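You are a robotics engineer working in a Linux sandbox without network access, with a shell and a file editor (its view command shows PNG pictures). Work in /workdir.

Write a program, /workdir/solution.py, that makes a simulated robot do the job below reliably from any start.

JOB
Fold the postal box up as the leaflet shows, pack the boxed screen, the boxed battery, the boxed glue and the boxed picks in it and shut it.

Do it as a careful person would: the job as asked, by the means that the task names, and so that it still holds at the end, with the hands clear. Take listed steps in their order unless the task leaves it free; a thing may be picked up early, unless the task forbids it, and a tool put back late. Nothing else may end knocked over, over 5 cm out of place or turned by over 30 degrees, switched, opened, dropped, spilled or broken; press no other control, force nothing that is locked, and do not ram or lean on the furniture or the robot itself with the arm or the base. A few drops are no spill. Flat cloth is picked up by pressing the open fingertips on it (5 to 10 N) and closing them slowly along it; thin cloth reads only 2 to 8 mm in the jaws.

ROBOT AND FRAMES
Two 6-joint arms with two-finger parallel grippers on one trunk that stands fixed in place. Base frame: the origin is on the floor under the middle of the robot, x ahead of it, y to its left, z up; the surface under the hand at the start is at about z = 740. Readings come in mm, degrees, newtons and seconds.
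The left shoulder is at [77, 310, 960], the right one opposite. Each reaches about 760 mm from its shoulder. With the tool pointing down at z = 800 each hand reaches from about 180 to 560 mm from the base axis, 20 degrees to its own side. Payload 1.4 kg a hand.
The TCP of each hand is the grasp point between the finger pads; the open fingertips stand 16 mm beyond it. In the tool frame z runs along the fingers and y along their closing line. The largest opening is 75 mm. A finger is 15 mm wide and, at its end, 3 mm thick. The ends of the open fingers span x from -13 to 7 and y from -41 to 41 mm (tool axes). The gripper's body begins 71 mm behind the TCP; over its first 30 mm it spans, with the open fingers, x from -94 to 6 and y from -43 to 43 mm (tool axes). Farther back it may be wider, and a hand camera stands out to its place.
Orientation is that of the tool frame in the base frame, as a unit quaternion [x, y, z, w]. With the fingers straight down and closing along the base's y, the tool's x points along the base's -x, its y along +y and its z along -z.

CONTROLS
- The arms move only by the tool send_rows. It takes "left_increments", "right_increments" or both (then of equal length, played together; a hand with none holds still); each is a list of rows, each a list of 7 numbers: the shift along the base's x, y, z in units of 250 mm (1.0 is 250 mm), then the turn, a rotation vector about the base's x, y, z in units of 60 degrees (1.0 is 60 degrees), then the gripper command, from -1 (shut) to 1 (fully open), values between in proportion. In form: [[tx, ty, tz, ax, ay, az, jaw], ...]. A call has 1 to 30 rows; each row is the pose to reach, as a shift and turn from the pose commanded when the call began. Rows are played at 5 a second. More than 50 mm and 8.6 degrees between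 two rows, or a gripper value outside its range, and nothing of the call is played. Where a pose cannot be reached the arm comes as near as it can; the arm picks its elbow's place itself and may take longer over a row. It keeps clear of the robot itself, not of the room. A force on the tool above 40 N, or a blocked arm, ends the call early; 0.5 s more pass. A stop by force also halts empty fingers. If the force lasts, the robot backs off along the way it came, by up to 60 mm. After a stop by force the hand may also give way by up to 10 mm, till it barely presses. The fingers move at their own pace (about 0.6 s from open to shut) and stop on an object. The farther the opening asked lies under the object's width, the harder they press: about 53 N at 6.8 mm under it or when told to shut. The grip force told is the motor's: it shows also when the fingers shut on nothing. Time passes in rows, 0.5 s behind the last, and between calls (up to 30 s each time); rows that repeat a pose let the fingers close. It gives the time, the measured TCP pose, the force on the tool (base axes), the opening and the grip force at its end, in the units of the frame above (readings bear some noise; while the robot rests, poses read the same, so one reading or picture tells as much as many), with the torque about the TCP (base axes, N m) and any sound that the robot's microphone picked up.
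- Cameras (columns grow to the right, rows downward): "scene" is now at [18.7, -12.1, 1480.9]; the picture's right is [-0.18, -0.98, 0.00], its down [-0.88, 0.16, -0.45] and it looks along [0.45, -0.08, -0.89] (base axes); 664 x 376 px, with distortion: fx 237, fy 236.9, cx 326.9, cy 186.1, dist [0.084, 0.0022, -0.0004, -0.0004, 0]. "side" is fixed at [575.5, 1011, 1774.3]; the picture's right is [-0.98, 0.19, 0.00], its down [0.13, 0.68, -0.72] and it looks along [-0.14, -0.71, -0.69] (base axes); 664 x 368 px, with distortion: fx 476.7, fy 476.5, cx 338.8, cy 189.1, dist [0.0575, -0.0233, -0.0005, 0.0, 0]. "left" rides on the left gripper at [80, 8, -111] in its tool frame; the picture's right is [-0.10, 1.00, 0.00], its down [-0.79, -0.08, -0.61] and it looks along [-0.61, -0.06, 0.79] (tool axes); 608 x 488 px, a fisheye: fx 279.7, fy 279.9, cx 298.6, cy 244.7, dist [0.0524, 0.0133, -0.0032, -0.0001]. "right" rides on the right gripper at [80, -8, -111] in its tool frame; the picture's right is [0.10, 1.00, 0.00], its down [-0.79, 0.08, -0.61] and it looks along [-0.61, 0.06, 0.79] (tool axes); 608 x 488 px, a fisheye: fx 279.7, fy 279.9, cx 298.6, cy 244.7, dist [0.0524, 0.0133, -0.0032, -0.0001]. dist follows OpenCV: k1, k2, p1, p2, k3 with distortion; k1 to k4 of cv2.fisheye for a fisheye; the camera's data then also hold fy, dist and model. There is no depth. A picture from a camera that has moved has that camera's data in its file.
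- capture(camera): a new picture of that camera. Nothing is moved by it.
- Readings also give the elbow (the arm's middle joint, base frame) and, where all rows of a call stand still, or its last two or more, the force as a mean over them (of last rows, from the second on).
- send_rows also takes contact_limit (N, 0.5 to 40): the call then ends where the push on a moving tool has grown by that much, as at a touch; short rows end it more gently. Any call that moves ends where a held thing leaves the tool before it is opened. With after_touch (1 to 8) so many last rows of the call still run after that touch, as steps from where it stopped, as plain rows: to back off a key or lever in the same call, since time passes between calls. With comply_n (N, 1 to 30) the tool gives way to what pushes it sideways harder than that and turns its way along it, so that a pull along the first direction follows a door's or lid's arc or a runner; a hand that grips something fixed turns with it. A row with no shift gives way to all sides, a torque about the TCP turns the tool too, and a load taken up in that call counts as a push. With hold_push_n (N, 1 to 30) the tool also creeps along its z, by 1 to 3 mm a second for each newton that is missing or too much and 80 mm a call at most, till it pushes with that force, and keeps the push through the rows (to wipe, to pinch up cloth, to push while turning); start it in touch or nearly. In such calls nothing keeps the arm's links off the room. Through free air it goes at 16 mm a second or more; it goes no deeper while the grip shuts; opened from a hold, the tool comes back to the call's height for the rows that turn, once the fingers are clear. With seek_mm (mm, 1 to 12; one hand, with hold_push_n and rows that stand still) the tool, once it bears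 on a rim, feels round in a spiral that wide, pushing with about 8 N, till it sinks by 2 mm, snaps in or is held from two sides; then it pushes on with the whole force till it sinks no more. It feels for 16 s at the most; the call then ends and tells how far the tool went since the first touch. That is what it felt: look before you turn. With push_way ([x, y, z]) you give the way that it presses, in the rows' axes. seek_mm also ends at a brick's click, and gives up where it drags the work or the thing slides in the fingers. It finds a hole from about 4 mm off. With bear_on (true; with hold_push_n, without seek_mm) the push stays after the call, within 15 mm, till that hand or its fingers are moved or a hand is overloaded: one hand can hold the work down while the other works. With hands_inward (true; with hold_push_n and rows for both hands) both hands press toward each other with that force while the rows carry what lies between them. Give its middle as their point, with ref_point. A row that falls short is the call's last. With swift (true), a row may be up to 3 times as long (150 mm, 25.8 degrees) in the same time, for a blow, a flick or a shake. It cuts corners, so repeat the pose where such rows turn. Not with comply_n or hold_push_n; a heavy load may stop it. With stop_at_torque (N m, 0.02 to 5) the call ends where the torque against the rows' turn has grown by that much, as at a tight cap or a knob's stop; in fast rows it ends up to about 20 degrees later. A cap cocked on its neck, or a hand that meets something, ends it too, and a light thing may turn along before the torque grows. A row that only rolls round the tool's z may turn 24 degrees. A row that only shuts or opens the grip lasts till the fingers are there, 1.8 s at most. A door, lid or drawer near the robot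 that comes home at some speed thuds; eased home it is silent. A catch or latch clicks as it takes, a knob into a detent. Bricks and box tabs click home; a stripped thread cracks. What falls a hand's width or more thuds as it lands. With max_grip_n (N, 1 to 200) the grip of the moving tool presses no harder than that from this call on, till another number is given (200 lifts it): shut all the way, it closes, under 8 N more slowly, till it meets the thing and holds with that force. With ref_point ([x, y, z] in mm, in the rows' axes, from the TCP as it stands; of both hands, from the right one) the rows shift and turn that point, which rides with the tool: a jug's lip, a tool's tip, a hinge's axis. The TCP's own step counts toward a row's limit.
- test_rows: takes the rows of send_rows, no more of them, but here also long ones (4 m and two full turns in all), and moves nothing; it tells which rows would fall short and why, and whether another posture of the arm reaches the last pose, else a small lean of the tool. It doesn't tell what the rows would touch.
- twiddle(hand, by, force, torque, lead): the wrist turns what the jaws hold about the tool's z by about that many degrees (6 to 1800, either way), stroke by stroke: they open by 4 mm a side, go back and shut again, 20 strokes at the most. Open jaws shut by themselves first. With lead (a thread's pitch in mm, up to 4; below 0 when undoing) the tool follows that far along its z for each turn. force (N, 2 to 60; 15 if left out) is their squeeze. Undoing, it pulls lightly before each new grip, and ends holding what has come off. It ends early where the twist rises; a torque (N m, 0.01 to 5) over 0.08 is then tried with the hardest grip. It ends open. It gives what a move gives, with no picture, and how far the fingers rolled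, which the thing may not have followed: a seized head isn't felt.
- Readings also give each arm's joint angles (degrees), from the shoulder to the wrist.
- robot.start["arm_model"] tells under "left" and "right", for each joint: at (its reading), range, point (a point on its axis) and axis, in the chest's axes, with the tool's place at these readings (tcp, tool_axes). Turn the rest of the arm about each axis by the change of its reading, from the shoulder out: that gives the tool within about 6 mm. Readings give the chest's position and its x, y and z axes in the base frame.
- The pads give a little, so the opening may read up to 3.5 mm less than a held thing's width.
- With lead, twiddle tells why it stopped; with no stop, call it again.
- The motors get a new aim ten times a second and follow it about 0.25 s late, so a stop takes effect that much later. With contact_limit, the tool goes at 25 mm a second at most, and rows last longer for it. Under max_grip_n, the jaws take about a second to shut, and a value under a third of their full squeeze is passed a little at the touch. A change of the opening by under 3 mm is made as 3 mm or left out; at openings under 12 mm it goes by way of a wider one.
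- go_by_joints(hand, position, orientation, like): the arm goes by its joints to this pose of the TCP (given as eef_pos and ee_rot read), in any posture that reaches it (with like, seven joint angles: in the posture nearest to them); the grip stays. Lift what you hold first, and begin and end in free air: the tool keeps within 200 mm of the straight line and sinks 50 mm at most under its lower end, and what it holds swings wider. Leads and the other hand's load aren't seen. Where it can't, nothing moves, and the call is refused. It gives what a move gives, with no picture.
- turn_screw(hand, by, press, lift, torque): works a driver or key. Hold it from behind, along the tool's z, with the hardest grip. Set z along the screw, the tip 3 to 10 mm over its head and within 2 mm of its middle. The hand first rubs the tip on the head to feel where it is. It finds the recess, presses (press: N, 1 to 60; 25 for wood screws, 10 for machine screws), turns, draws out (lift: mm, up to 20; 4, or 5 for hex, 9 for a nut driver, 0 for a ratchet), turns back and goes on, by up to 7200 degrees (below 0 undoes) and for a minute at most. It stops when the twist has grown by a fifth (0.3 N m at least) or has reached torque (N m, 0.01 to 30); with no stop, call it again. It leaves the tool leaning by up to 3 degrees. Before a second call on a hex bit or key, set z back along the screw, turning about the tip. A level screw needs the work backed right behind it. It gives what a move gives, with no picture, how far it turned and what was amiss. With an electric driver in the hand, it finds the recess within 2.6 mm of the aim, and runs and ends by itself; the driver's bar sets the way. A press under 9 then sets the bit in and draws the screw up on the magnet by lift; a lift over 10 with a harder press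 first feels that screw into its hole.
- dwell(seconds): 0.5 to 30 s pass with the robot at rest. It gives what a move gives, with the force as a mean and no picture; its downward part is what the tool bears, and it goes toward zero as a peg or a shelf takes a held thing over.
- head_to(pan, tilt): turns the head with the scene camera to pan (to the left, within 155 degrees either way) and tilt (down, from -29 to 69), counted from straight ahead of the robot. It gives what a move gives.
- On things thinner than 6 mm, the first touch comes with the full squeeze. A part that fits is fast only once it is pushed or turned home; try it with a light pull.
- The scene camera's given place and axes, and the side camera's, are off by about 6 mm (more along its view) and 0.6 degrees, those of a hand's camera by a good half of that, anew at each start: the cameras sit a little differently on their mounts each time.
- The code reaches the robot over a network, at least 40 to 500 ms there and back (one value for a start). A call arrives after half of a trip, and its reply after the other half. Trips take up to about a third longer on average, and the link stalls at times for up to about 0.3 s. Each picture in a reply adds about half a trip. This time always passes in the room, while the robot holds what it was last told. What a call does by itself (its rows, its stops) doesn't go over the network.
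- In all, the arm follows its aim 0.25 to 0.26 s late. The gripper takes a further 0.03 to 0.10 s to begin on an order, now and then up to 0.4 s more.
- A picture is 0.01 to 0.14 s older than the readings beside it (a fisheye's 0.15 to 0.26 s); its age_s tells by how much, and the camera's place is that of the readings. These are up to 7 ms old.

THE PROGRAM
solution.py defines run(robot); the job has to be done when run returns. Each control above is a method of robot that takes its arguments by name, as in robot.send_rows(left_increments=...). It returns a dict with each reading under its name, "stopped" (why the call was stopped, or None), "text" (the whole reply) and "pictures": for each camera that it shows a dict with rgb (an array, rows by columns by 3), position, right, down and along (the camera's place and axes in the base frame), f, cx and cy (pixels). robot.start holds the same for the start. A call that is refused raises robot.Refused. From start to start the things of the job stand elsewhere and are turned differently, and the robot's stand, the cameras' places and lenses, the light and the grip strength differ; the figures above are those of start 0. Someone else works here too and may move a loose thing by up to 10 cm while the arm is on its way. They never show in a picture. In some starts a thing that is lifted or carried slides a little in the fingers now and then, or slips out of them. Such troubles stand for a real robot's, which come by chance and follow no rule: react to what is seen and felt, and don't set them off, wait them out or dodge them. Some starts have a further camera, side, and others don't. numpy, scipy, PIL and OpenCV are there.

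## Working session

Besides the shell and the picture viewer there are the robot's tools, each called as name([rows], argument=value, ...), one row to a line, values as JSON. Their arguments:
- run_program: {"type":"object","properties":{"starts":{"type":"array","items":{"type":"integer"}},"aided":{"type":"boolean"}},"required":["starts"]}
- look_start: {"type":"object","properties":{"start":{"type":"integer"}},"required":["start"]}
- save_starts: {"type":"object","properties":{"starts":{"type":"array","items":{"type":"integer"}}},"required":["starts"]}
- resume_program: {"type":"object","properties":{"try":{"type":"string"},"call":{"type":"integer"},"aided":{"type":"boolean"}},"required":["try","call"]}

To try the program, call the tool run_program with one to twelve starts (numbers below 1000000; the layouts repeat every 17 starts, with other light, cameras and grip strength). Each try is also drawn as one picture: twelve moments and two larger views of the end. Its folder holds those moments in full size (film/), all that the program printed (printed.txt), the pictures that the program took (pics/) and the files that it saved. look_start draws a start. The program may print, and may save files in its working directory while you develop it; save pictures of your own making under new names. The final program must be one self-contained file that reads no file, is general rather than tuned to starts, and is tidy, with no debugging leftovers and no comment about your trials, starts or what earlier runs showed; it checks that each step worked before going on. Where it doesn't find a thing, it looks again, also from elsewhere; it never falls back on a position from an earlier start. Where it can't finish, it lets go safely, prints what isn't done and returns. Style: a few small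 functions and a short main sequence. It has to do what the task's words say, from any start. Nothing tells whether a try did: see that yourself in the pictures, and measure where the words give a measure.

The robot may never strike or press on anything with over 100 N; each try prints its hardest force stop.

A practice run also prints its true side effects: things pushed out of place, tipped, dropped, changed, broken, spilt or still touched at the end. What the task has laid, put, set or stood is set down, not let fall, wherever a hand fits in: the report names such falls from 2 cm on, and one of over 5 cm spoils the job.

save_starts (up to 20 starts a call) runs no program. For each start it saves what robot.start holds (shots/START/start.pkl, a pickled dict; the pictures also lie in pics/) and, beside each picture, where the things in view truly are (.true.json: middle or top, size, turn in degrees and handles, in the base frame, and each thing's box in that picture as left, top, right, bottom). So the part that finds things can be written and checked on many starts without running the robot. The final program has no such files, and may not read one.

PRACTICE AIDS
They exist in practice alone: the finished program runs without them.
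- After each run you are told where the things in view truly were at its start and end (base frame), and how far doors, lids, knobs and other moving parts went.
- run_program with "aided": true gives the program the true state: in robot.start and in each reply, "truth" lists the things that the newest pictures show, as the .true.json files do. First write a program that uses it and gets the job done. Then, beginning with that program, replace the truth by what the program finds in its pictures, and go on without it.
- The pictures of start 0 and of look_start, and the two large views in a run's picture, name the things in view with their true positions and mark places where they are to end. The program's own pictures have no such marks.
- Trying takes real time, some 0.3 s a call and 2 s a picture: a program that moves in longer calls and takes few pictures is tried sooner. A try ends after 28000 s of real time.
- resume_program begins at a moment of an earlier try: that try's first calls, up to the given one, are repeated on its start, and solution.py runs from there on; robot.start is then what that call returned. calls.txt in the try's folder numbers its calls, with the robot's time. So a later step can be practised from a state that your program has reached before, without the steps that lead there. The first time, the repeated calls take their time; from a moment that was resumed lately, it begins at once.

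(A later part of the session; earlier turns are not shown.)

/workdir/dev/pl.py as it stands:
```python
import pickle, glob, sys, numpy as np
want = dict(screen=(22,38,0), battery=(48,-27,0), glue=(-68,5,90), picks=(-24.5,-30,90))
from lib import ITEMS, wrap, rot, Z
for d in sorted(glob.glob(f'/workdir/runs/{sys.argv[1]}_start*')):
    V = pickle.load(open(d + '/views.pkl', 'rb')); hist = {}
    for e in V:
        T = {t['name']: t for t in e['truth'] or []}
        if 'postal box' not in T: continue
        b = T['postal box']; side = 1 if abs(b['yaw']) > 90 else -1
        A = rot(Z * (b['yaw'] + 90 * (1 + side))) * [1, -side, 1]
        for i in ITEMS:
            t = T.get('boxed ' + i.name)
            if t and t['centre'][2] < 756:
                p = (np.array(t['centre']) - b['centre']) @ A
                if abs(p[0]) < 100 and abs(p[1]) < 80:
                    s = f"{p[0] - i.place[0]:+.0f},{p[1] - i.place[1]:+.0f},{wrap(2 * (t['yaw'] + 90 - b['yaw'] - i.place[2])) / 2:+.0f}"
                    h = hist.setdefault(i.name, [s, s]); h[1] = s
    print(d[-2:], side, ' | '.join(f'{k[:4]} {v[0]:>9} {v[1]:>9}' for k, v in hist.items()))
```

run_program(starts=[40,42,43,38,46,47,48,49,50,51,52,53], aided=true)

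```text
start 40: the program ran to its end; ended at 1244 s after 441 calls; force stops 0; side effects: none; picture: runs/079_start40/film.png
truly, at the start (base frame, mm): postal box middle [397.0, -106.0, 741.0], turned 23.0 degrees; boxed screen middle [341.0, 384.0, 749.0], turned -171.0 degrees; postal box inside top [396.0, -105.0, 743.0], turned 23.0 degrees; boxed battery middle [573.0, 420.0, 749.0], turned 26.0 degrees; boxed glue middle [325.0, -366.0, 750.0], turned 112.0 degrees; boxed picks middle [583.0, -312.0, 748.0], turned -54.0 degrees; postal box left front ear middle [324.0, -255.0, 741.0], turned to -0.0 degrees (shut 90.0, open 0.0); postal box left side middle [281.0, -156.0, 741.0], turned to 0.0 degrees (shut 90.0, open 0.0); postal box front wall middle [439.0, -203.0, 741.0], turned to -0.0 degrees (shut 90.0, open 0.0); postal box wall top middle [450.0, -228.0, 741.0], turned to -0.0 degrees (shut 90.0, open 0.0); postal box inner wall middle [460.0, -253.0, 741.0], turned to -0.0 degrees (shut 90.0, open 0.0); postal box left back ear middle [240.0, -60.0, 741.0], turned to 0.0 degrees (shut 90.0, open 0.0); postal box back wall middle [355.0, -9.0, 741.0], turned to -0.0 degrees (shut 90.0, open 0.0); postal box right front ear middle [555.0, -155.0, 741.0], turned to -0.0 degrees (shut 90.0, open 0.0); postal box right side middle [512.0, -56.0, 741.0], turned to 0.0 degrees (shut 90.0, open 0.0); postal box right back ear middle [470.0, 40.0, 741.0], turned to 0.0 degrees (shut 90.0, open 0.0)
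truly, at the end (base frame, mm): postal box middle [397.0, -38.0, 741.0], turned 0.0 degrees; boxed screen middle [414.0, -1.0, 752.0], turned 90.0 degrees; postal box inside top [397.0, -36.0, 743.0], turned 0.0 degrees; boxed battery middle [442.0, -65.0, 752.0], turned 90.0 degrees; boxed glue middle [328.0, -40.0, 753.0], turned -180.0 degrees; boxed picks middle [371.0, -68.0, 751.0], turned 0.0 degrees; postal box left front ear middle [325.0, -116.0, 766.0], turned to 89.6 degrees (shut 90.0, open 0.0); postal box wall top middle [397.0, -117.0, 789.0], turned to 94.0 degrees (shut 90.0, open 0.0); postal box front wall middle [397.0, -120.0, 766.0], turned to 89.4 degrees (shut 90.0, open 0.0)
truly, parts that move: postal box left front ear turns from 90 (shut) to 0 (open) degrees: -0 at the start, -78.9 to 162.4 on the way, 89.6 at the end; postal box left side turns from 90 (shut) to 0 (open) degrees: 0 at the start, 0 to 161.7 on the way, 90 at the end; postal box front wall turns from 90 (shut) to 0 (open) degrees: -0 at the start, -0.2 to 90.5 on the way, 89.4 at the end; postal box wall top turns from 90 (shut) to 0 (open) degrees: -0 at the start, -0 to 97.7 on the way, 94 at the end; postal box inner wall turns from 90 (shut) to 0 (open) degrees: -0 at the start, -0.1 to 110 on the way, 85.1 at the end; postal box left back ear turns from 90 (shut) to 0 (open) degrees: 0 at the start, -78.9 to 162.2 on the way, 89.4 at the end; postal box back wall turns from 90 (shut) to 0 (open) degrees: -0 at the start, -0.1 to 90.5 on the way, 87.5 at the end; postal box right front ear turns from 90 (shut) to 0 (open) degrees: -0 at the start, -78.9 to 161.2 on the way, 89.6 at the end

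start 42: the program ran to its end; ended at 1357 s after 470 calls; force stops 0; side effects: none; picture: runs/079_start42/film.png
truly, at the start (base frame, mm): postal box middle [386.0, 2.0, 741.0], turned -158.0 degrees; boxed screen middle [303.0, 285.0, 749.0], turned 141.0 degrees; postal box inside top [387.0, 1.0, 743.0], turned -158.0 degrees; boxed battery middle [633.0, 222.0, 749.0], turned 81.0 degrees; boxed glue middle [445.0, -384.0, 750.0], turned 85.0 degrees; boxed picks middle [565.0, -393.0, 748.0], turned -169.0 degrees; postal box right back ear middle [309.0, -142.0, 741.0], turned to 0.0 degrees (shut 90.0, open 0.0); postal box right side middle [270.0, -45.0, 741.0], turned to 0.0 degrees (shut 90.0, open 0.0); postal box right lid wing middle [358.0, -235.0, 741.0], turned to 0.0 degrees (shut 90.0, open 0.0); postal box back wall middle [426.0, -96.0, 741.0], turned to -0.0 degrees (shut 90.0, open 0.0); postal box right front ear middle [229.0, 55.0, 741.0], turned to -0.0 degrees (shut 90.0, open 0.0); postal box wall top middle [336.0, 126.0, 741.0], turned to -0.0 degrees (shut 90.0, open 0.0); postal box front wall middle [346.0, 100.0, 741.0], turned to -0.0 degrees (shut 90.0, open 0.0); postal box inner wall middle [326.0, 150.0, 741.0], turned to 0.0 degrees (shut 90.0, open 0.0); postal box lid middle [464.0, -189.0, 741.0], turned to 0.0 degrees (shut 90.0, open 0.0); postal box lid flap middle [500.0, -278.0, 741.0], turned to 0.0 degrees (shut 90.0, open 0.0)
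truly, at the end (base frame, mm): postal box middle [400.0, 25.0, 741.0], turned -179.0 degrees; boxed screen middle [417.0, -10.0, 752.0], turned 91.0 degrees; postal box inside top [400.0, 23.0, 743.0], turned -179.0 degrees; boxed battery middle [445.0, 57.0, 752.0], turned 91.0 degrees; boxed glue middle [330.0, 24.0, 753.0], turned -178.0 degrees; boxed picks middle [373.0, 52.0, 751.0], turned -179.0 degrees; postal box right front ear middle [326.0, 102.0, 766.0], turned to 89.6 degrees (shut 90.0, open 0.0); postal box wall top middle [398.0, 103.0, 789.0], turned to 94.0 degrees (shut 90.0, open 0.0)
truly, parts that move: postal box right back ear turns from 90 (shut) to 0 (open) degrees: 0 at the start, -78.9 to 162 on the way, 89.4 at the end; postal box right side turns from 90 (shut) to 0 (open) degrees: 0 at the start, 0 to 161.6 on the way, 89.9 at the end; postal box right lid wing turns from 90 (shut) to 0 (open) degrees: 0 at the start, 0 to 169.2 on the way, 90 at the end; postal box back wall turns from 90 (shut) to 0 (open) degrees: -0 at the start, -0.8 to 90.5 on the way, 87.5 at the end; postal box right front ear turns from 90 (shut) to 0 (open) degrees: -0 at the start, -78.9 to 162.9 on the way, 89.6 at the end; postal box wall top turns from 90 (shut) to 0 (open) degrees: -0 at the start, -0 to 97.4 on the way, 94 at the end; postal box front wall turns from 90 (shut) to 0 (open) degrees: -0 at the start, -0.1 to 90.5 on the way, 89.4 at the end; postal box inner wall turns from 90 (shut) to 0 (open) degrees: 0 at the start, -0.1 to 110.2 on the way, 85.2 at the end

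start 43: the program ran to its end; ended at 1480 s after 534 calls; force stops 0; side effects: none; picture: runs/079_start43/film.png
truly, at the start (base frame, mm): postal box middle [461.0, 23.0, 741.0], turned -1.0 degrees; boxed screen middle [655.0, 452.0, 749.0], turned -89.0 degrees; postal box inside top [461.0, 24.0, 743.0], turned -1.0 degrees; boxed battery middle [692.0, 341.0, 749.0], turned 148.0 degrees; boxed glue middle [408.0, -342.0, 750.0], turned -176.0 degrees; boxed picks middle [538.0, -264.0, 748.0], turned 23.0 degrees; postal box left front ear middle [335.0, -83.0, 741.0], turned to -0.0 degrees (shut 90.0, open 0.0); postal box left side middle [335.0, 24.0, 741.0], turned to 0.0 degrees (shut 90.0, open 0.0); postal box wall top middle [460.0, -110.0, 741.0], turned to -0.0 degrees (shut 90.0, open 0.0); postal box front wall middle [460.0, -83.0, 741.0], turned to -0.0 degrees (shut 90.0, open 0.0); postal box inner wall middle [460.0, -137.0, 741.0], turned to -0.0 degrees (shut 90.0, open 0.0); postal box left back ear middle [337.0, 129.0, 741.0], turned to 0.0 degrees (shut 90.0, open 0.0); postal box right front ear middle [586.0, -86.0, 741.0], turned to -0.0 degrees (shut 90.0, open 0.0); postal box back wall middle [462.0, 129.0, 741.0], turned to -0.0 degrees (shut 90.0, open 0.0); postal box lid flap middle [464.0, 325.0, 741.0], turned to 0.0 degrees (shut 90.0, open 0.0); postal box right side middle [587.0, 22.0, 741.0], turned to 0.0 degrees (shut 90.0, open 0.0)
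truly, at the end (base frame, mm): postal box middle [394.0, -29.0, 741.0], turned 1.0 degrees; boxed screen middle [411.0, 9.0, 752.0], turned -89.0 degrees; postal box inside top [394.0, -27.0, 743.0], turned 1.0 degrees; boxed battery middle [439.0, -56.0, 752.0], turned 91.0 degrees; boxed glue middle [324.0, -33.0, 753.0], turned 1.0 degrees; boxed picks middle [368.0, -61.0, 751.0], turned 0.0 degrees; postal box left front ear middle [323.0, -108.0, 766.0], turned to 89.6 degrees (shut 90.0, open 0.0); postal box wall top middle [395.0, -107.0, 789.0], turned to 94.0 degrees (shut 90.0, open 0.0); postal box front wall middle [395.0, -111.0, 766.0], turned to 89.4 degrees (shut 90.0, open 0.0)
truly, parts that move: postal box left front ear turns from 90 (shut) to 0 (open) degrees: -0 at the start, -78.9 to 162.2 on the way, 89.6 at the end; postal box left side turns from 90 (shut) to 0 (open) degrees: 0 at the start, -0.1 to 161.7 on the way, 90 at the end; postal box wall top turns from 90 (shut) to 0 (open) degrees: -0 at the start, -0 to 97.5 on the way, 94 at the end; postal box front wall turns from 90 (shut) to 0 (open) degrees: -0 at the start, -0.3 to 90.6 on the way, 89.4 at the end; postal box inner wall turns from 90 (shut) to 0 (open) degrees: -0 at the start, -0.1 to 109.5 on the way, 85.3 at the end; postal box left back ear turns from 90 (shut) to 0 (open) degrees: 0 at the start, -78.9 to 162.5 on the way, 89.4 at the end; postal box right front ear turns from 90 (shut) to 0 (open) degrees: -0 at the start, -78.9 to 160.5 on the way, 89.6 at the end; postal box back wall turns from 90 (shut) to 0 (open) degrees: -0 at the start, -0.1 to 90.5 on the way, 87.5 at the end

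start 38: the program ran to its end; ended at 1462 s after 528 calls; force stops 0; side effects: none; picture: runs/079_start38/film.png
truly, at the start (base frame, mm): postal box middle [442.0, 70.0, 741.0], turned 1.0 degrees; boxed screen middle [383.0, 589.0, 749.0], turned -129.0 degrees; postal box inside top [442.0, 72.0, 743.0], turned 1.0 degrees; boxed battery middle [559.0, 423.0, 749.0], turned 71.0 degrees; boxed glue middle [348.0, -207.0, 750.0], turned 172.0 degrees; boxed picks middle [528.0, -240.0, 748.0], turned -135.0 degrees; postal box left front ear middle [319.0, -40.0, 741.0], turned to -0.0 degrees (shut 90.0, open 0.0); postal box left side middle [316.0, 67.0, 741.0], turned to 0.0 degrees (shut 90.0, open 0.0); postal box left lid wing middle [322.0, 277.0, 741.0], turned to 0.0 degrees (shut 90.0, open 0.0); postal box front wall middle [445.0, -36.0, 741.0], turned to -0.0 degrees (shut 90.0, open 0.0); postal box wall top middle [445.0, -63.0, 741.0], turned to -0.0 degrees (shut 90.0, open 0.0); postal box left back ear middle [314.0, 173.0, 741.0], turned to 0.0 degrees (shut 90.0, open 0.0); postal box inner wall middle [446.0, -90.0, 741.0], turned to 0.0 degrees (shut 90.0, open 0.0); postal box lid middle [437.0, 276.0, 741.0], turned to 0.0 degrees (shut 90.0, open 0.0); postal box back wall middle [440.0, 176.0, 741.0], turned to -0.0 degrees (shut 90.0, open 0.0); postal box lid flap middle [435.0, 372.0, 741.0], turned to 0.0 degrees (shut 90.0, open 0.0)
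truly, at the end (base frame, mm): postal box middle [388.0, -28.0, 741.0], turned 2.0 degrees; boxed screen middle [401.0, 9.0, 752.0], turned 91.0 degrees; postal box inside top [388.0, -27.0, 743.0], turned 2.0 degrees; boxed battery middle [433.0, -54.0, 752.0], turned 91.0 degrees; boxed glue middle [317.0, -36.0, 753.0], turned -178.0 degrees; boxed picks middle [362.0, -59.0, 751.0], turned 1.0 degrees; postal box left front ear middle [318.0, -109.0, 766.0], turned to 89.6 degrees (shut 90.0, open 0.0); postal box wall top middle [391.0, -107.0, 789.0], turned to 94.1 degrees (shut 90.0, open 0.0)
truly, parts that move: postal box left front ear turns from 90 (shut) to 0 (open) degrees: -0 at the start, -78.9 to 161.9 on the way, 89.6 at the end; postal box left side turns from 90 (shut) to 0 (open) degrees: 0 at the start, 0 to 161.8 on the way, 90 at the end; postal box left lid wing turns from 90 (shut) to 0 (open) degrees: 0 at the start, 0 to 168.7 on the way, 88.8 at the end; postal box front wall turns from 90 (shut) to 0 (open) degrees: -0 at the start, -0.1 to 90.5 on the way, 89.4 at the end; postal box wall top turns from 90 (shut) to 0 (open) degrees: -0 at the start, -0 to 97.5 on the way, 94.1 at the end; postal box left back ear turns from 90 (shut) to 0 (open) degrees: 0 at the start, -78.9 to 162.3 on the way, 89.4 at the end; postal box inner wall turns from 90 (shut) to 0 (open) degrees: 0 at the start, -0.1 to 110.1 on the way, 85.1 at the end; postal box lid turns from 90 (shut) to 0 (open) degrees: 0 at the start, -2.2 to 94.9 on the way, 94.9 at the end

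start 46: the program ran to its end; ended at 1378 s after 457 calls; force stops 0; side effects: none; picture: runs/079_start46/film.png
truly, at the start (base frame, mm): postal box middle [336.0, -44.0, 741.0], turned 9.0 degrees; boxed screen middle [345.0, 428.0, 749.0], turned -141.0 degrees; postal box inside top [335.0, -42.0, 743.0], turned 9.0 degrees; boxed battery middle [476.0, 326.0, 749.0], turned -171.0 degrees; boxed glue middle [322.0, -499.0, 750.0], turned -29.0 degrees; boxed picks middle [293.0, -303.0, 748.0], turned -59.0 degrees; postal box back wall middle [319.0, 61.0, 741.0], turned to -0.0 degrees (shut 90.0, open 0.0); postal box lid middle [302.0, 160.0, 741.0], turned to 0.0 degrees (shut 90.0, open 0.0); postal box inner wall middle [361.0, -202.0, 741.0], turned to -0.0 degrees (shut 90.0, open 0.0); postal box wall top middle [357.0, -175.0, 741.0], turned to -0.0 degrees (shut 90.0, open 0.0); postal box front wall middle [353.0, -148.0, 741.0], turned to -0.0 degrees (shut 90.0, open 0.0); postal box right back ear middle [442.0, 80.0, 741.0], turned to 0.0 degrees (shut 90.0, open 0.0); postal box left back ear middle [195.0, 40.0, 741.0], turned to 0.0 degrees (shut 90.0, open 0.0); postal box right lid wing middle [416.0, 181.0, 741.0], turned to 0.0 degrees (shut 90.0, open 0.0); postal box left lid wing middle [188.0, 144.0, 741.0], turned to 0.0 degrees (shut 90.0, open 0.0); postal box left front ear middle [229.0, -170.0, 741.0], turned to -0.0 degrees (shut 90.0, open 0.0)
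truly, at the end (base frame, mm): postal box middle [378.0, -38.0, 741.0], turned 1.0 degrees; boxed screen middle [394.0, -1.0, 752.0], turned -89.0 degrees; postal box inside top [378.0, -36.0, 743.0], turned 1.0 degrees; boxed battery middle [424.0, -66.0, 752.0], turned 91.0 degrees; boxed glue middle [308.0, -42.0, 753.0], turned -179.0 degrees; boxed picks middle [352.0, -69.0, 751.0], turned 0.0 degrees; postal box left front ear middle [307.0, -117.0, 766.0], turned to 89.6 degrees (shut 90.0, open 0.0); postal box wall top middle [379.0, -116.0, 789.0], turned to 94.0 degrees (shut 90.0, open 0.0); postal box front wall middle [379.0, -120.0, 766.0], turned to 89.4 degrees (shut 90.0, open 0.0)
truly, parts that move: postal box back wall turns from 90 (shut) to 0 (open) degrees: -0 at the start, -0.1 to 90.5 on the way, 87.5 at the end; postal box lid turns from 90 (shut) to 0 (open) degrees: 0 at the start, -0.8 to 94.9 on the way, 94.9 at the end; postal box inner wall turns from 90 (shut) to 0 (open) degrees: -0 at the start, -0.1 to 110.4 on the way, 85.2 at the end; postal box wall top turns from 90 (shut) to 0 (open) degrees: -0 at the start, -0 to 97.2 on the way, 94 at the end; postal box front wall turns from 90 (shut) to 0 (open) degrees: -0 at the start, -0.1 to 90.5 on the way, 89.4 at the end; postal box right back ear turns from 90 (shut) to 0 (open) degrees: 0 at the start, -78.9 to 158.7 on the way, 89.4 at the end; postal box left back ear turns from 90 (shut) to 0 (open) degrees: 0 at the start, -78.9 to 162.2 on the way, 89.4 at the end; postal box right lid wing turns from 90 (shut) to 0 (open) degrees: 0 at the start, 0 to 167 on the way, 88.3 at the end

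start 47: the program ran to its end; ended at 1264 s after 451 calls; force stops 0; side effects: none; picture: runs/079_start47/film.png
truly, at the start (base frame, mm): postal box middle [371.0, -100.0, 741.0], turned -4.0 degrees; boxed screen middle [508.0, 310.0, 749.0], turned 66.0 degrees; postal box inside top [371.0, -98.0, 743.0], turned -4.0 degrees; boxed battery middle [505.0, 430.0, 749.0], turned -153.0 degrees; boxed glue middle [364.0, -390.0, 750.0], turned -23.0 degrees; boxed picks middle [544.0, -405.0, 748.0], turned -1.0 degrees; postal box front wall middle [364.0, -205.0, 741.0], turned to -0.0 degrees (shut 90.0, open 0.0); postal box wall top middle [362.0, -233.0, 741.0], turned to -0.0 degrees (shut 90.0, open 0.0); postal box inner wall middle [360.0, -259.0, 741.0], turned to -0.0 degrees (shut 90.0, open 0.0); postal box left front ear middle [239.0, -199.0, 741.0], turned to -0.0 degrees (shut 90.0, open 0.0); postal box left side middle [246.0, -91.0, 741.0], turned to 0.0 degrees (shut 90.0, open 0.0); postal box right front ear middle [489.0, -215.0, 741.0], turned to -0.0 degrees (shut 90.0, open 0.0); postal box right side middle [496.0, -108.0, 741.0], turned to 0.0 degrees (shut 90.0, open 0.0); postal box back wall middle [378.0, 6.0, 741.0], turned to -0.0 degrees (shut 90.0, open 0.0); postal box left back ear middle [253.0, 14.0, 741.0], turned to 0.0 degrees (shut 90.0, open 0.0); postal box right back ear middle [503.0, -3.0, 741.0], turned to 0.0 degrees (shut 90.0, open 0.0)
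truly, at the end (base frame, mm): postal box middle [390.0, -37.0, 741.0], turned 0.0 degrees; boxed screen middle [406.0, 0.0, 752.0], turned 89.0 degrees; postal box inside top [390.0, -35.0, 743.0], turned 0.0 degrees; boxed battery middle [436.0, -65.0, 752.0], turned -90.0 degrees; boxed glue middle [320.0, -42.0, 753.0], turned 0.0 degrees; boxed picks middle [363.0, -69.0, 751.0], turned 0.0 degrees; postal box left front ear middle [317.0, -115.0, 765.0], turned to 89.6 degrees (shut 90.0, open 0.0); postal box wall top middle [390.0, -116.0, 789.0], turned to 94.0 degrees (shut 90.0, open 0.0); postal box front wall middle [390.0, -119.0, 766.0], turned to 89.4 degrees (shut 90.0, open 0.0)
truly, parts that move: postal box front wall turns from 90 (shut) to 0 (open) degrees: -0 at the start, -0.1 to 90.6 on the way, 89.4 at the end; postal box wall top turns from 90 (shut) to 0 (open) degrees: -0 at the start, -0 to 97.5 on the way, 94 at the end; postal box inner wall turns from 90 (shut) to 0 (open) degrees: -0 at the start, -0.2 to 110.8 on the way, 85.2 at the end; postal box left front ear turns from 90 (shut) to 0 (open) degrees: -0 at the start, -78.9 to 162.3 on the way, 89.6 at the end; postal box left side turns from 90 (shut) to 0 (open) degrees: 0 at the start, 0 to 161.8 on the way, 90.1 at the end; postal box right front ear turns from 90 (shut) to 0 (open) degrees: -0 at the start, -78.9 to 161 on the way, 89.6 at the end; postal box right side turns from 90 (shut) to 0 (open) degrees: 0 at the start, 0 to 161.4 on the way, 90.3 at the end; postal box back wall turns from 90 (shut) to 0 (open) degrees: -0 at the start, -0.1 to 90.5 on the way, 87.5 at the end

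start 48: the program ran to its end; ended at 1209 s after 441 calls; force stops 0; side effects: none; picture: runs/079_start48/film.png
truly, at the start (base frame, mm): postal box middle [385.0, -125.0, 741.0], turned 20.0 degrees; boxed screen middle [443.0, 267.0, 749.0], turned -70.0 degrees; postal box inside top [384.0, -123.0, 743.0], turned 20.0 degrees; boxed battery middle [579.0, 438.0, 749.0], turned -129.0 degrees; boxed glue middle [401.0, -437.0, 750.0], turned 103.0 degrees; boxed picks middle [285.0, -359.0, 748.0], turned -2.0 degrees; postal box lid middle [316.0, 69.0, 741.0], turned to 0.0 degrees (shut 90.0, open 0.0); postal box left front ear middle [303.0, -268.0, 741.0], turned to -0.0 degrees (shut 90.0, open 0.0); postal box lid flap middle [284.0, 160.0, 741.0], turned to 0.0 degrees (shut 90.0, open 0.0); postal box left side middle [267.0, -167.0, 741.0], turned to 0.0 degrees (shut 90.0, open 0.0); postal box right lid wing middle [424.0, 111.0, 741.0], turned to 0.0 degrees (shut 90.0, open 0.0); postal box front wall middle [420.0, -225.0, 741.0], turned to -0.0 degrees (shut 90.0, open 0.0); postal box wall top middle [430.0, -251.0, 741.0], turned to -0.0 degrees (shut 90.0, open 0.0); postal box back wall middle [350.0, -25.0, 741.0], turned to -0.0 degrees (shut 90.0, open 0.0); postal box inner wall middle [439.0, -276.0, 741.0], turned to -0.0 degrees (shut 90.0, open 0.0); postal box left lid wing middle [206.0, 33.0, 741.0], turned to 0.0 degrees (shut 90.0, open 0.0)
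truly, at the end (base frame, mm): postal box middle [402.0, -33.0, 741.0], turned 0.0 degrees; boxed screen middle [417.0, 5.0, 752.0], turned -90.0 degrees; postal box inside top [402.0, -32.0, 743.0], turned 0.0 degrees; boxed battery middle [447.0, -61.0, 752.0], turned -90.0 degrees; boxed glue middle [333.0, -40.0, 753.0], turned -180.0 degrees; boxed picks middle [376.0, -65.0, 751.0], turned 180.0 degrees; postal box left front ear middle [331.0, -112.0, 766.0], turned to 89.6 degrees (shut 90.0, open 0.0); postal box wall top middle [403.0, -112.0, 789.0], turned to 93.9 degrees (shut 90.0, open 0.0); postal box front wall middle [403.0, -115.0, 766.0], turned to 89.4 degrees (shut 90.0, open 0.0)
truly, parts that move: postal box lid turns from 90 (shut) to 0 (open) degrees: 0 at the start, -0.8 to 94.9 on the way, 94.9 at the end; postal box left front ear turns from 90 (shut) to 0 (open) degrees: -0 at the start, -78.9 to 161.7 on the way, 89.6 at the end; postal box lid flap turns from 90 (shut) to 0 (open) degrees: 0 at the start, 0 to 114.1 on the way, 84.6 at the end; postal box left side turns from 90 (shut) to 0 (open) degrees: 0 at the start, 0 to 161.8 on the way, 89.9 at the end; postal box right lid wing turns from 90 (shut) to 0 (open) degrees: 0 at the start, 0 to 170.5 on the way, 89.5 at the end; postal box front wall turns from 90 (shut) to 0 (open) degrees: -0 at the start, -0.1 to 90.6 on the way, 89.4 at the end; postal box wall top turns from 90 (shut) to 0 (open) degrees: -0 at the start, -0.1 to 97.3 on the way, 93.9 at the end; postal box back wall turns from 90 (shut) to 0 (open) degrees: -0 at the start, -0 to 90.5 on the way, 87.5 at the end

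start 49: the program ran to its end; ended at 1273 s after 471 calls; force stops 0; side effects: none; picture: runs/079_start49/film.png
truly, at the start (base frame, mm): postal box middle [455.0, -5.0, 741.0], turned 16.0 degrees; boxed screen middle [448.0, 527.0, 749.0], turned 141.0 degrees; postal box inside top [454.0, -4.0, 743.0], turned 16.0 degrees; boxed battery middle [600.0, 364.0, 749.0], turned 153.0 degrees; boxed glue middle [408.0, -443.0, 750.0], turned 59.0 degrees; boxed picks middle [564.0, -243.0, 748.0], turned 77.0 degrees; postal box left lid wing middle [287.0, 165.0, 741.0], turned to 0.0 degrees (shut 90.0, open 0.0); postal box left back ear middle [306.0, 62.0, 741.0], turned to 0.0 degrees (shut 90.0, open 0.0); postal box lid middle [399.0, 193.0, 741.0], turned to -0.0 degrees (shut 90.0, open 0.0); postal box back wall middle [426.0, 97.0, 741.0], turned to -0.0 degrees (shut 90.0, open 0.0); postal box lid flap middle [373.0, 286.0, 741.0], turned to 0.0 degrees (shut 90.0, open 0.0); postal box left side middle [334.0, -39.0, 741.0], turned to 0.0 degrees (shut 90.0, open 0.0); postal box right lid wing middle [510.0, 228.0, 741.0], turned to 0.0 degrees (shut 90.0, open 0.0); postal box right back ear middle [547.0, 130.0, 741.0], turned to 0.0 degrees (shut 90.0, open 0.0); postal box left front ear middle [363.0, -143.0, 741.0], turned to -0.0 degrees (shut 90.0, open 0.0); postal box right side middle [576.0, 29.0, 741.0], turned to 0.0 degrees (shut 90.0, open 0.0)
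truly, at the end (base frame, mm): postal box middle [394.0, -28.0, 741.0], turned 3.0 degrees; boxed screen middle [408.0, 10.0, 752.0], turned 93.0 degrees; postal box inside top [394.0, -26.0, 743.0], turned 3.0 degrees; boxed battery middle [441.0, -53.0, 752.0], turned 92.0 degrees; boxed glue middle [325.0, -37.0, 753.0], turned -178.0 degrees; boxed picks middle [370.0, -64.0, 751.0], turned -178.0 degrees; postal box left front ear middle [326.0, -110.0, 766.0], turned to 89.6 degrees (shut 90.0, open 0.0); postal box wall top middle [398.0, -106.0, 789.0], turned to 93.9 degrees (shut 90.0, open 0.0); postal box front wall middle [398.0, -110.0, 766.0], turned to 89.4 degrees (shut 90.0, open 0.0)
truly, parts that move: postal box left lid wing turns from 90 (shut) to 0 (open) degrees: 0 at the start, 0 to 169.6 on the way, 87.8 at the end; postal box left back ear turns from 90 (shut) to 0 (open) degrees: 0 at the start, -78.9 to 162.8 on the way, 89.4 at the end; postal box lid turns from 90 (shut) to 0 (open) degrees: -0 at the start, -0.8 to 94.9 on the way, 94.9 at the end; postal box back wall turns from 90 (shut) to 0 (open) degrees: -0 at the start, -0.2 to 90.5 on the way, 87.5 at the end; postal box lid flap turns from 90 (shut) to 0 (open) degrees: 0 at the start, 0 to 113.7 on the way, 84.7 at the end; postal box left side turns from 90 (shut) to 0 (open) degrees: 0 at the start, -0.1 to 161.8 on the way, 89.9 at the end; postal box right lid wing turns from 90 (shut) to 0 (open) degrees: 0 at the start, 0 to 168 on the way, 87.9 at the end; postal box right back ear turns from 90 (shut) to 0 (open) degrees: 0 at the start, -78.9 to 159.1 on the way, 89.4 at the end

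start 50: the program ran to its end; ended at 1307 s after 489 calls; force stops 0; side effects: none; picture: runs/079_start50/film.png
truly, at the start (base frame, mm): postal box middle [445.0, -3.0, 741.0], turned -20.0 degrees; boxed screen middle [515.0, 375.0, 749.0], turned 102.0 degrees; postal box inside top [446.0, -2.0, 743.0], turned -20.0 degrees; boxed battery middle [722.0, 469.0, 749.0], turned -60.0 degrees; boxed glue middle [470.0, -289.0, 750.0], turned 41.0 degrees; boxed picks middle [595.0, -281.0, 748.0], turned 111.0 degrees; postal box left back ear middle [363.0, 138.0, 741.0], turned to 0.0 degrees (shut 90.0, open 0.0); postal box left front ear middle [291.0, -62.0, 741.0], turned to -0.0 degrees (shut 90.0, open 0.0); postal box left side middle [327.0, 39.0, 741.0], turned to 0.0 degrees (shut 90.0, open 0.0); postal box left lid wing middle [408.0, 233.0, 741.0], turned to 0.0 degrees (shut 90.0, open 0.0); postal box wall top middle [400.0, -129.0, 741.0], turned to -0.0 degrees (shut 90.0, open 0.0); postal box front wall middle [410.0, -103.0, 741.0], turned to -0.0 degrees (shut 90.0, open 0.0); postal box inner wall middle [391.0, -154.0, 741.0], turned to -0.0 degrees (shut 90.0, open 0.0); postal box back wall middle [481.0, 96.0, 741.0], turned to -0.0 degrees (shut 90.0, open 0.0); postal box lid middle [515.0, 191.0, 741.0], turned to 0.0 degrees (shut 90.0, open 0.0); postal box right front ear middle [527.0, -147.0, 741.0], turned to -0.0 degrees (shut 90.0, open 0.0)
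truly, at the end (base frame, mm): postal box middle [392.0, -32.0, 741.0], turned 2.0 degrees; boxed screen middle [409.0, 5.0, 752.0], turned 91.0 degrees; postal box inside top [392.0, -31.0, 743.0], turned 2.0 degrees; boxed battery middle [440.0, -59.0, 752.0], turned -88.0 degrees; boxed glue middle [322.0, -37.0, 753.0], turned -179.0 degrees; boxed picks middle [366.0, -61.0, 751.0], turned -179.0 degrees; postal box left front ear middle [322.0, -113.0, 765.0], turned to 89.6 degrees (shut 90.0, open 0.0); postal box wall top middle [394.0, -111.0, 789.0], turned to 94.0 degrees (shut 90.0, open 0.0); postal box front wall middle [394.0, -114.0, 766.0], turned to 89.4 degrees (shut 90.0, open 0.0)
truly, parts that move: postal box left back ear turns from 90 (shut) to 0 (open) degrees: 0 at the start, -78.9 to 162.2 on the way, 89.4 at the end; postal box left front ear turns from 90 (shut) to 0 (open) degrees: -0 at the start, -78.9 to 162.6 on the way, 89.6 at the end; postal box left side turns from 90 (shut) to 0 (open) degrees: 0 at the start, 0 to 161.7 on the way, 90.1 at the end; postal box left lid wing turns from 90 (shut) to 0 (open) degrees: 0 at the start, 0 to 168.4 on the way, 88.4 at the end; postal box wall top turns from 90 (shut) to 0 (open) degrees: -0 at the start, -0 to 97.6 on the way, 94 at the end; postal box front wall turns from 90 (shut) to 0 (open) degrees: -0 at the start, -0.1 to 90.5 on the way, 89.4 at the end; postal box inner wall turns from 90 (shut) to 0 (open) degrees: -0 at the start, -0.1 to 110.1 on the way, 85.1 at the end; postal box back wall turns from 90 (shut) to 0 (open) degrees: -0 at the start, -0.2 to 90.5 on the way, 87.5 at the end

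start 51: the program ran to its end; ended at 1254 s after 460 calls; force stops 1, the hardest at 40 N; side effects: none; picture: runs/079_start51/film.png
truly, at the start (base frame, mm): postal box middle [357.0, -19.0, 741.0], turned 159.0 degrees; boxed screen middle [412.0, 383.0, 749.0], turned 175.0 degrees; postal box inside top [356.0, -21.0, 743.0], turned 159.0 degrees; boxed battery middle [551.0, 289.0, 749.0], turned 83.0 degrees; boxed glue middle [295.0, -407.0, 750.0], turned -146.0 degrees; boxed picks middle [566.0, -443.0, 748.0], turned -77.0 degrees; postal box right front ear middle [277.0, 126.0, 741.0], turned to -0.0 degrees (shut 90.0, open 0.0); postal box lid middle [284.0, -212.0, 741.0], turned to -0.0 degrees (shut 90.0, open 0.0); postal box left lid wing middle [391.0, -256.0, 741.0], turned to 0.0 degrees (shut 90.0, open 0.0); postal box back wall middle [320.0, -118.0, 741.0], turned to -0.0 degrees (shut 90.0, open 0.0); postal box wall top middle [404.0, 105.0, 741.0], turned to -0.0 degrees (shut 90.0, open 0.0); postal box front wall middle [394.0, 80.0, 741.0], turned to -0.0 degrees (shut 90.0, open 0.0); postal box inner wall middle [413.0, 131.0, 741.0], turned to -0.0 degrees (shut 90.0, open 0.0); postal box left back ear middle [437.0, -162.0, 741.0], turned to 0.0 degrees (shut 90.0, open 0.0); postal box right side middle [239.0, 25.0, 741.0], turned to 0.0 degrees (shut 90.0, open 0.0); postal box lid flap middle [250.0, -302.0, 741.0], turned to 0.0 degrees (shut 90.0, open 0.0)
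truly, at the end (base frame, mm): postal box middle [391.0, 26.0, 741.0], turned -179.0 degrees; boxed screen middle [410.0, -11.0, 752.0], turned 91.0 degrees; postal box inside top [391.0, 24.0, 743.0], turned -179.0 degrees; boxed battery middle [435.0, 55.0, 752.0], turned 91.0 degrees; boxed glue middle [321.0, 27.0, 753.0], turned 2.0 degrees; boxed picks middle [363.0, 54.0, 751.0], turned 1.0 degrees; postal box wall top middle [390.0, 104.0, 789.0], turned to 94.0 degrees (shut 90.0, open 0.0)
truly, parts that move: postal box right front ear turns from 90 (shut) to 0 (open) degrees: -0 at the start, -78.9 to 162.2 on the way, 89.6 at the end; postal box lid turns from 90 (shut) to 0 (open) degrees: -0 at the start, -0.8 to 95 on the way, 94.9 at the end; postal box left lid wing turns from 90 (shut) to 0 (open) degrees: 0 at the start, 0 to 167.8 on the way, 87.8 at the end; postal box back wall turns from 90 (shut) to 0 (open) degrees: -0 at the start, -0 to 90.5 on the way, 87.5 at the end; postal box wall top turns from 90 (shut) to 0 (open) degrees: -0 at the start, -0 to 97.5 on the way, 94 at the end; postal box front wall turns from 90 (shut) to 0 (open) degrees: -0 at the start, -0.1 to 90.5 on the way, 89.4 at the end; postal box inner wall turns from 90 (shut) to 0 (open) degrees: -0 at the start, -0.1 to 110.3 on the way, 85.2 at the end; postal box left back ear turns from 90 (shut) to 0 (open) degrees: 0 at the start, -78.8 to 159 on the way, 89.4 at the end

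start 52: the program ran to its end; ended at 1309 s after 461 calls; force stops 0; side effects: none; picture: runs/079_start52/film.png
truly, at the start (base frame, mm): postal box middle [433.0, 34.0, 741.0], turned 155.0 degrees; boxed screen middle [429.0, 342.0, 749.0], turned -173.0 degrees; postal box inside top [433.0, 32.0, 743.0], turned 155.0 degrees; boxed battery middle [588.0, 369.0, 749.0], turned -173.0 degrees; boxed glue middle [526.0, -457.0, 750.0], turned 7.0 degrees; boxed picks middle [300.0, -359.0, 748.0], turned -13.0 degrees; postal box right side middle [319.0, 87.0, 741.0], turned to 0.0 degrees (shut 90.0, open 0.0); postal box right front ear middle [365.0, 184.0, 741.0], turned to -0.0 degrees (shut 90.0, open 0.0); postal box right back ear middle [275.0, -9.0, 741.0], turned to 0.0 degrees (shut 90.0, open 0.0); postal box front wall middle [478.0, 130.0, 741.0], turned to -0.0 degrees (shut 90.0, open 0.0); postal box lid middle [346.0, -153.0, 741.0], turned to 0.0 degrees (shut 90.0, open 0.0); postal box right lid wing middle [240.0, -107.0, 741.0], turned to 0.0 degrees (shut 90.0, open 0.0); postal box wall top middle [490.0, 155.0, 741.0], turned to -0.0 degrees (shut 90.0, open 0.0); postal box back wall middle [389.0, -62.0, 741.0], turned to -0.0 degrees (shut 90.0, open 0.0); postal box inner wall middle [501.0, 179.0, 741.0], turned to 0.0 degrees (shut 90.0, open 0.0); postal box lid flap middle [306.0, -240.0, 741.0], turned to 0.0 degrees (shut 90.0, open 0.0)
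truly, at the end (base frame, mm): postal box middle [387.0, 25.0, 741.0], turned 178.0 degrees; boxed screen middle [402.0, -12.0, 752.0], turned -92.0 degrees; postal box inside top [387.0, 24.0, 743.0], turned 178.0 degrees; boxed glue middle [317.0, 27.0, 753.0], turned -2.0 degrees; boxed picks middle [362.0, 54.0, 751.0], turned 178.0 degrees; postal box right front ear middle [317.0, 106.0, 766.0], turned to 89.6 degrees (shut 90.0, open 0.0); postal box wall top middle [389.0, 104.0, 789.0], turned to 94.1 degrees (shut 90.0, open 0.0); postal box front wall middle [389.0, 107.0, 766.0], turned to 89.4 degrees (shut 90.0, open 0.0)
truly, parts that move: postal box right side turns from 90 (shut) to 0 (open) degrees: 0 at the start, 0 to 161.8 on the way, 89.9 at the end; postal box right front ear turns from 90 (shut) to 0 (open) degrees: -0 at the start, -78.9 to 162.2 on the way, 89.6 at the end; postal box right back ear turns from 90 (shut) to 0 (open) degrees: 0 at the start, -78.9 to 162.2 on the way, 89.4 at the end; postal box front wall turns from 90 (shut) to 0 (open) degrees: -0 at the start, -0.1 to 90.5 on the way, 89.4 at the end; postal box lid turns from 90 (shut) to 0 (open) degrees: 0 at the start, -0.8 to 94.9 on the way, 94.9 at the end; postal box right lid wing turns from 90 (shut) to 0 (open) degrees: 0 at the start, 0 to 170 on the way, 89.5 at the end; postal box wall top turns from 90 (shut) to 0 (open) degrees: -0 at the start, -0 to 97.7 on the way, 94.1 at the end; postal box back wall turns from 90 (shut) to 0 (open) degrees: -0 at the start, -0.6 to 90.5 on the way, 87.5 at the end

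start 53: the program ran to its end; ended at 1391 s after 467 calls; force stops 0; side effects: none; picture: runs/079_start53/film.png
truly, at the start (base frame, mm): postal box middle [372.0, 58.0, 741.0], turned -169.0 degrees; boxed screen middle [305.0, 399.0, 749.0], turned 44.0 degrees; postal box inside top [373.0, 56.0, 743.0], turned -169.0 degrees; boxed battery middle [478.0, 397.0, 749.0], turned 138.0 degrees; boxed glue middle [504.0, -370.0, 750.0], turned 60.0 degrees; boxed picks middle [299.0, -331.0, 748.0], turned 87.0 degrees; postal box inner wall middle [342.0, 215.0, 741.0], turned to 0.0 degrees (shut 90.0, open 0.0); postal box wall top middle [347.0, 188.0, 741.0], turned to -0.0 degrees (shut 90.0, open 0.0); postal box front wall middle [352.0, 162.0, 741.0], turned to -0.0 degrees (shut 90.0, open 0.0); postal box right front ear middle [229.0, 140.0, 741.0], turned to -0.0 degrees (shut 90.0, open 0.0); postal box left front ear middle [475.0, 187.0, 741.0], turned to -0.0 degrees (shut 90.0, open 0.0); postal box right side middle [249.0, 34.0, 741.0], turned to 0.0 degrees (shut 90.0, open 0.0); postal box left side middle [496.0, 81.0, 741.0], turned to 0.0 degrees (shut 90.0, open 0.0); postal box back wall middle [392.0, -46.0, 741.0], turned to -0.0 degrees (shut 90.0, open 0.0); postal box lid flap middle [429.0, -239.0, 741.0], turned to 0.0 degrees (shut 90.0, open 0.0); postal box right back ear middle [269.0, -69.0, 741.0], turned to 0.0 degrees (shut 90.0, open 0.0)
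truly, at the end (base frame, mm): postal box middle [393.0, 32.0, 741.0], turned -179.0 degrees; boxed screen middle [411.0, -5.0, 752.0], turned 91.0 degrees; postal box inside top [393.0, 30.0, 743.0], turned -179.0 degrees; boxed battery middle [439.0, 61.0, 752.0], turned 91.0 degrees; boxed glue middle [324.0, 33.0, 753.0], turned -179.0 degrees; boxed picks middle [366.0, 63.0, 751.0], turned -179.0 degrees; postal box right front ear middle [320.0, 109.0, 765.0], turned to 89.6 degrees (shut 90.0, open 0.0); postal box wall top middle [392.0, 110.0, 789.0], turned to 93.9 degrees (shut 90.0, open 0.0); postal box front wall middle [392.0, 113.0, 766.0], turned to 89.4 degrees (shut 90.0, open 0.0)
truly, parts that move: postal box inner wall turns from 90 (shut) to 0 (open) degrees: 0 at the start, -0.1 to 110.7 on the way, 85.2 at the end; postal box wall top turns from 90 (shut) to 0 (open) degrees: -0 at the start, -0 to 97.5 on the way, 93.9 at the end; postal box front wall turns from 90 (shut) to 0 (open) degrees: -0 at the start, -0.2 to 90.5 on the way, 89.4 at the end; postal box right front ear turns from 90 (shut) to 0 (open) degrees: -0 at the start, -78.9 to 162.6 on the way, 89.6 at the end; postal box left front ear turns from 90 (shut) to 0 (open) degrees: -0 at the start, -78.9 to 159.8 on the way, 89.6 at the end; postal box right side turns from 90 (shut) to 0 (open) degrees: 0 at the start, 0 to 161.8 on the way, 90.1 at the end; postal box left side turns from 90 (shut) to 0 (open) degrees: 0 at the start, 0 to 161.4 on the way, 90.2 at the end; postal box back wall turns from 90 (shut) to 0 (open) degrees: -0 at the start, -0.2 to 90.5 on the way, 87.5 at the end
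```

```bash
cd /workdir/dev; ./sm 079; ./py pl.py 079; cat sm
```

```text
079_start38: 99:47 0:26 1:26 2:22 3:23 4:29 5:36 6:30 7:11 8:52 9:51 10:25 11:19 12:15 13:13 14:27 15:12 16: @502
      1 DONE 1461.8
079_start40: 99:37 0:26 1:26 2:22 3:23 4:29 5:23 6:30 7:11 8:27 9:26 10:25 11:19 12:14 13:13 14:13 15:12 16: @414
      1 DONE 1244.0
079_start42: 99:51 0:26 1:26 2:22 3:35 4:29 5:26 6:30 7:11 8:27 9:26 10:25 11:19 12:12 13:12 14:14 15:13 16: @442
      1 DONE 1357.2
079_start43: 99:37 0:26 1:31 2:35 3:23 4:29 5:26 6:30 7:11 8:27 9:31 10:66 11:19 12:20 13:19 14:27 15:12 16: @507
      1 DONE 1479.7
079_start46: 99:52 0:26 1:26 2:22 3:23 4:29 5:23 6:30 7:11 8:27 9:26 10:25 11:19 12:14 13:13 14:14 15:12 16: @430
      1 DONE 1377.4
079_start47: 99:25 0:26 1:26 2:22 3:23 4:29 5:32 6:43 7:11 8:27 9:26 10:25 11:19 12:14 13:13 14:13 15:12 16: @424
      1 DONE 1264.3
079_start48: 99:36 0:26 1:26 2:22 3:23 4:29 5:23 6:30 7:11 8:27 9:26 10:25 11:19 12:14 13:13 14:13 15:13 16: @414
      1 DONE 1209.4
079_start49: 99:33 0:26 1:26 2:22 3:37 4:29 5:26 6:30 7:11 8:27 9:26 10:36 11:19 12:14 13:19 14:13 15:12 16: @444
      1 DONE 1273.2
079_start50: 99:49 0:26 1:26 2:22 3:23 4:29 5:26 6:30 7:11 8:38 9:26 10:25 11:19 12:14 13:21 14:27 15:12 16: @462
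      1 DONE 1307.3
079_start51: 99:25 0:26 1:26 2:22 3:23 4:29 5:42 6:30 7:11 8:27 9:26 10:25 11:19 12:12 13:12 14:26 15:13 16: @432
      1 HALT stopped in row 5 (left hand): the force on the tool passed its limit at 40 N (the readings are from after the stop); the commanded pose is now the measured o
      1 slipped stopped in row 5 (right hand): the held thing left the tool; the commanded pose is now the measured one
      1 DONE 1254.2
079_start52: 99:46 0:26 1:26 2:22 3:23 4:29 5:26 6:30 7:11 8:27 9:26 10:25 11:19 12:12 13:18 14:14 15:15 16: @433
      1 DONE 1309.3
079_start53: 99:45 0:26 1:26 2:34 3:23 4:29 5:29 6:30 7:11 8:27 9:26 10:25 11:19 12:12 13:12 14:14 15:13 16: @439
      1 DONE 1390.7
38 -1 scre  -5,-1,-1  -4,-1,-1 | batt  -3,+0,+0  -2,-1,-1 | glue  -3,-3,+0  -3,-3,+0 | pick  -2,-0,+0  -2,-0,-1
40 -1 scre  -2,-1,+0  -1,-1,+0 | batt  -2,+0,+0  -1,+0,+0 | glue  -1,+0,+1  -1,+1,+0 | pick  -0,+0,+0  -0,+0,+0
42 1 scre  -1,-3,+0  -2,-3,+0 | batt  -5,-4,-1  -0,-4,+0 | glue  +0,+2,+0  -2,+3,+1 | pick  -1,+2,+0  -1,+3,+0
43 -1 scre  -1,-0,+0  -0,-0,+0 | batt  -1,+0,+1  -1,-1,+0 | glue  -2,-1,+0  -2,+0,+0 | pick  -1,-2,+0  -1,-2,-1
46 -1 scre  -2,-1,+0  -1,-1,+0 | batt  -1,-2,+0  -0,-2,+0 | glue  -2,-2,+0  -2,+0,+0 | pick  -1,-2,-1  -1,-1,-1
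47 -1 scre  -2,-1,+0  -2,-1,-1 | batt  +0,+0,+0  +0,-1,+0 | glue  -1,-3,+1  -2,-2,+0 | pick  -0,-3,+1  -2,-2,+0
48 -1 scre  -2,-0,+0  -3,+0,+0 | batt  -3,-1,+0  -1,-1,+0 | glue  -1,-3,+0  -1,-4,+0 | pick  -0,-2,-1  -0,-2,+0
49 -1 scre  -3,-2,+0  -2,-1,+0 | batt  -4,+1,+0  -0,-0,-1 | glue  -2,-2,-1  -1,-2,-1 | pick  -0,-5,-1  -0,-5,-1
50 -1 scre  -1,-1,+0  +0,-2,-1 | batt  +1,-1,+0  +1,-2,+0 | glue  -1,+0,+0  -2,+0,-1 | pick  -1,+3,+0  -1,+2,-1
51 1 scre  -1,-1,-1  +0,-1,+0 | batt  -2,-1,-1  -2,-1,+0 | glue  -1,-1,+0  -2,+1,+1 | pick  -2,+2,-1  -2,+2,+0
52 1 scre  -2,-1,+0  -2,-2,+0 | batt  -2,-1,+0  -1,-1,+0 | glue  -1,+3,+0  -2,+3,+0 | pick  -0,+2,+0  -0,+2,+0
53 1 scre  -1,-2,+0  -1,-1,+0 | batt  +1,-2,+0  +0,-1,+0 | glue  -1,+0,+0  -1,+1,+0 | pick  -1,-2,+0  -1,-1,+0
#!/bin/bash
# calls per step, halts, slips
cd /workdir/runs; for d in ${1}_*; do echo -n "$d: "; grep '== ' $d/log.txt | sed 's/\[\([0-9]*\)\] == \([0-9]*\).*/\2 \1/' | awk '{if(NR>1) printf "%s:%d ", k, $2-n; k=$1; n=$2} END {print k": @"n}'; grep 'HALT\|slipped\|^DONE\|^<run\|Error' $d/log.txt | uniq -c | cut -c1-${W:-170} | head -${N:-6}; done
```

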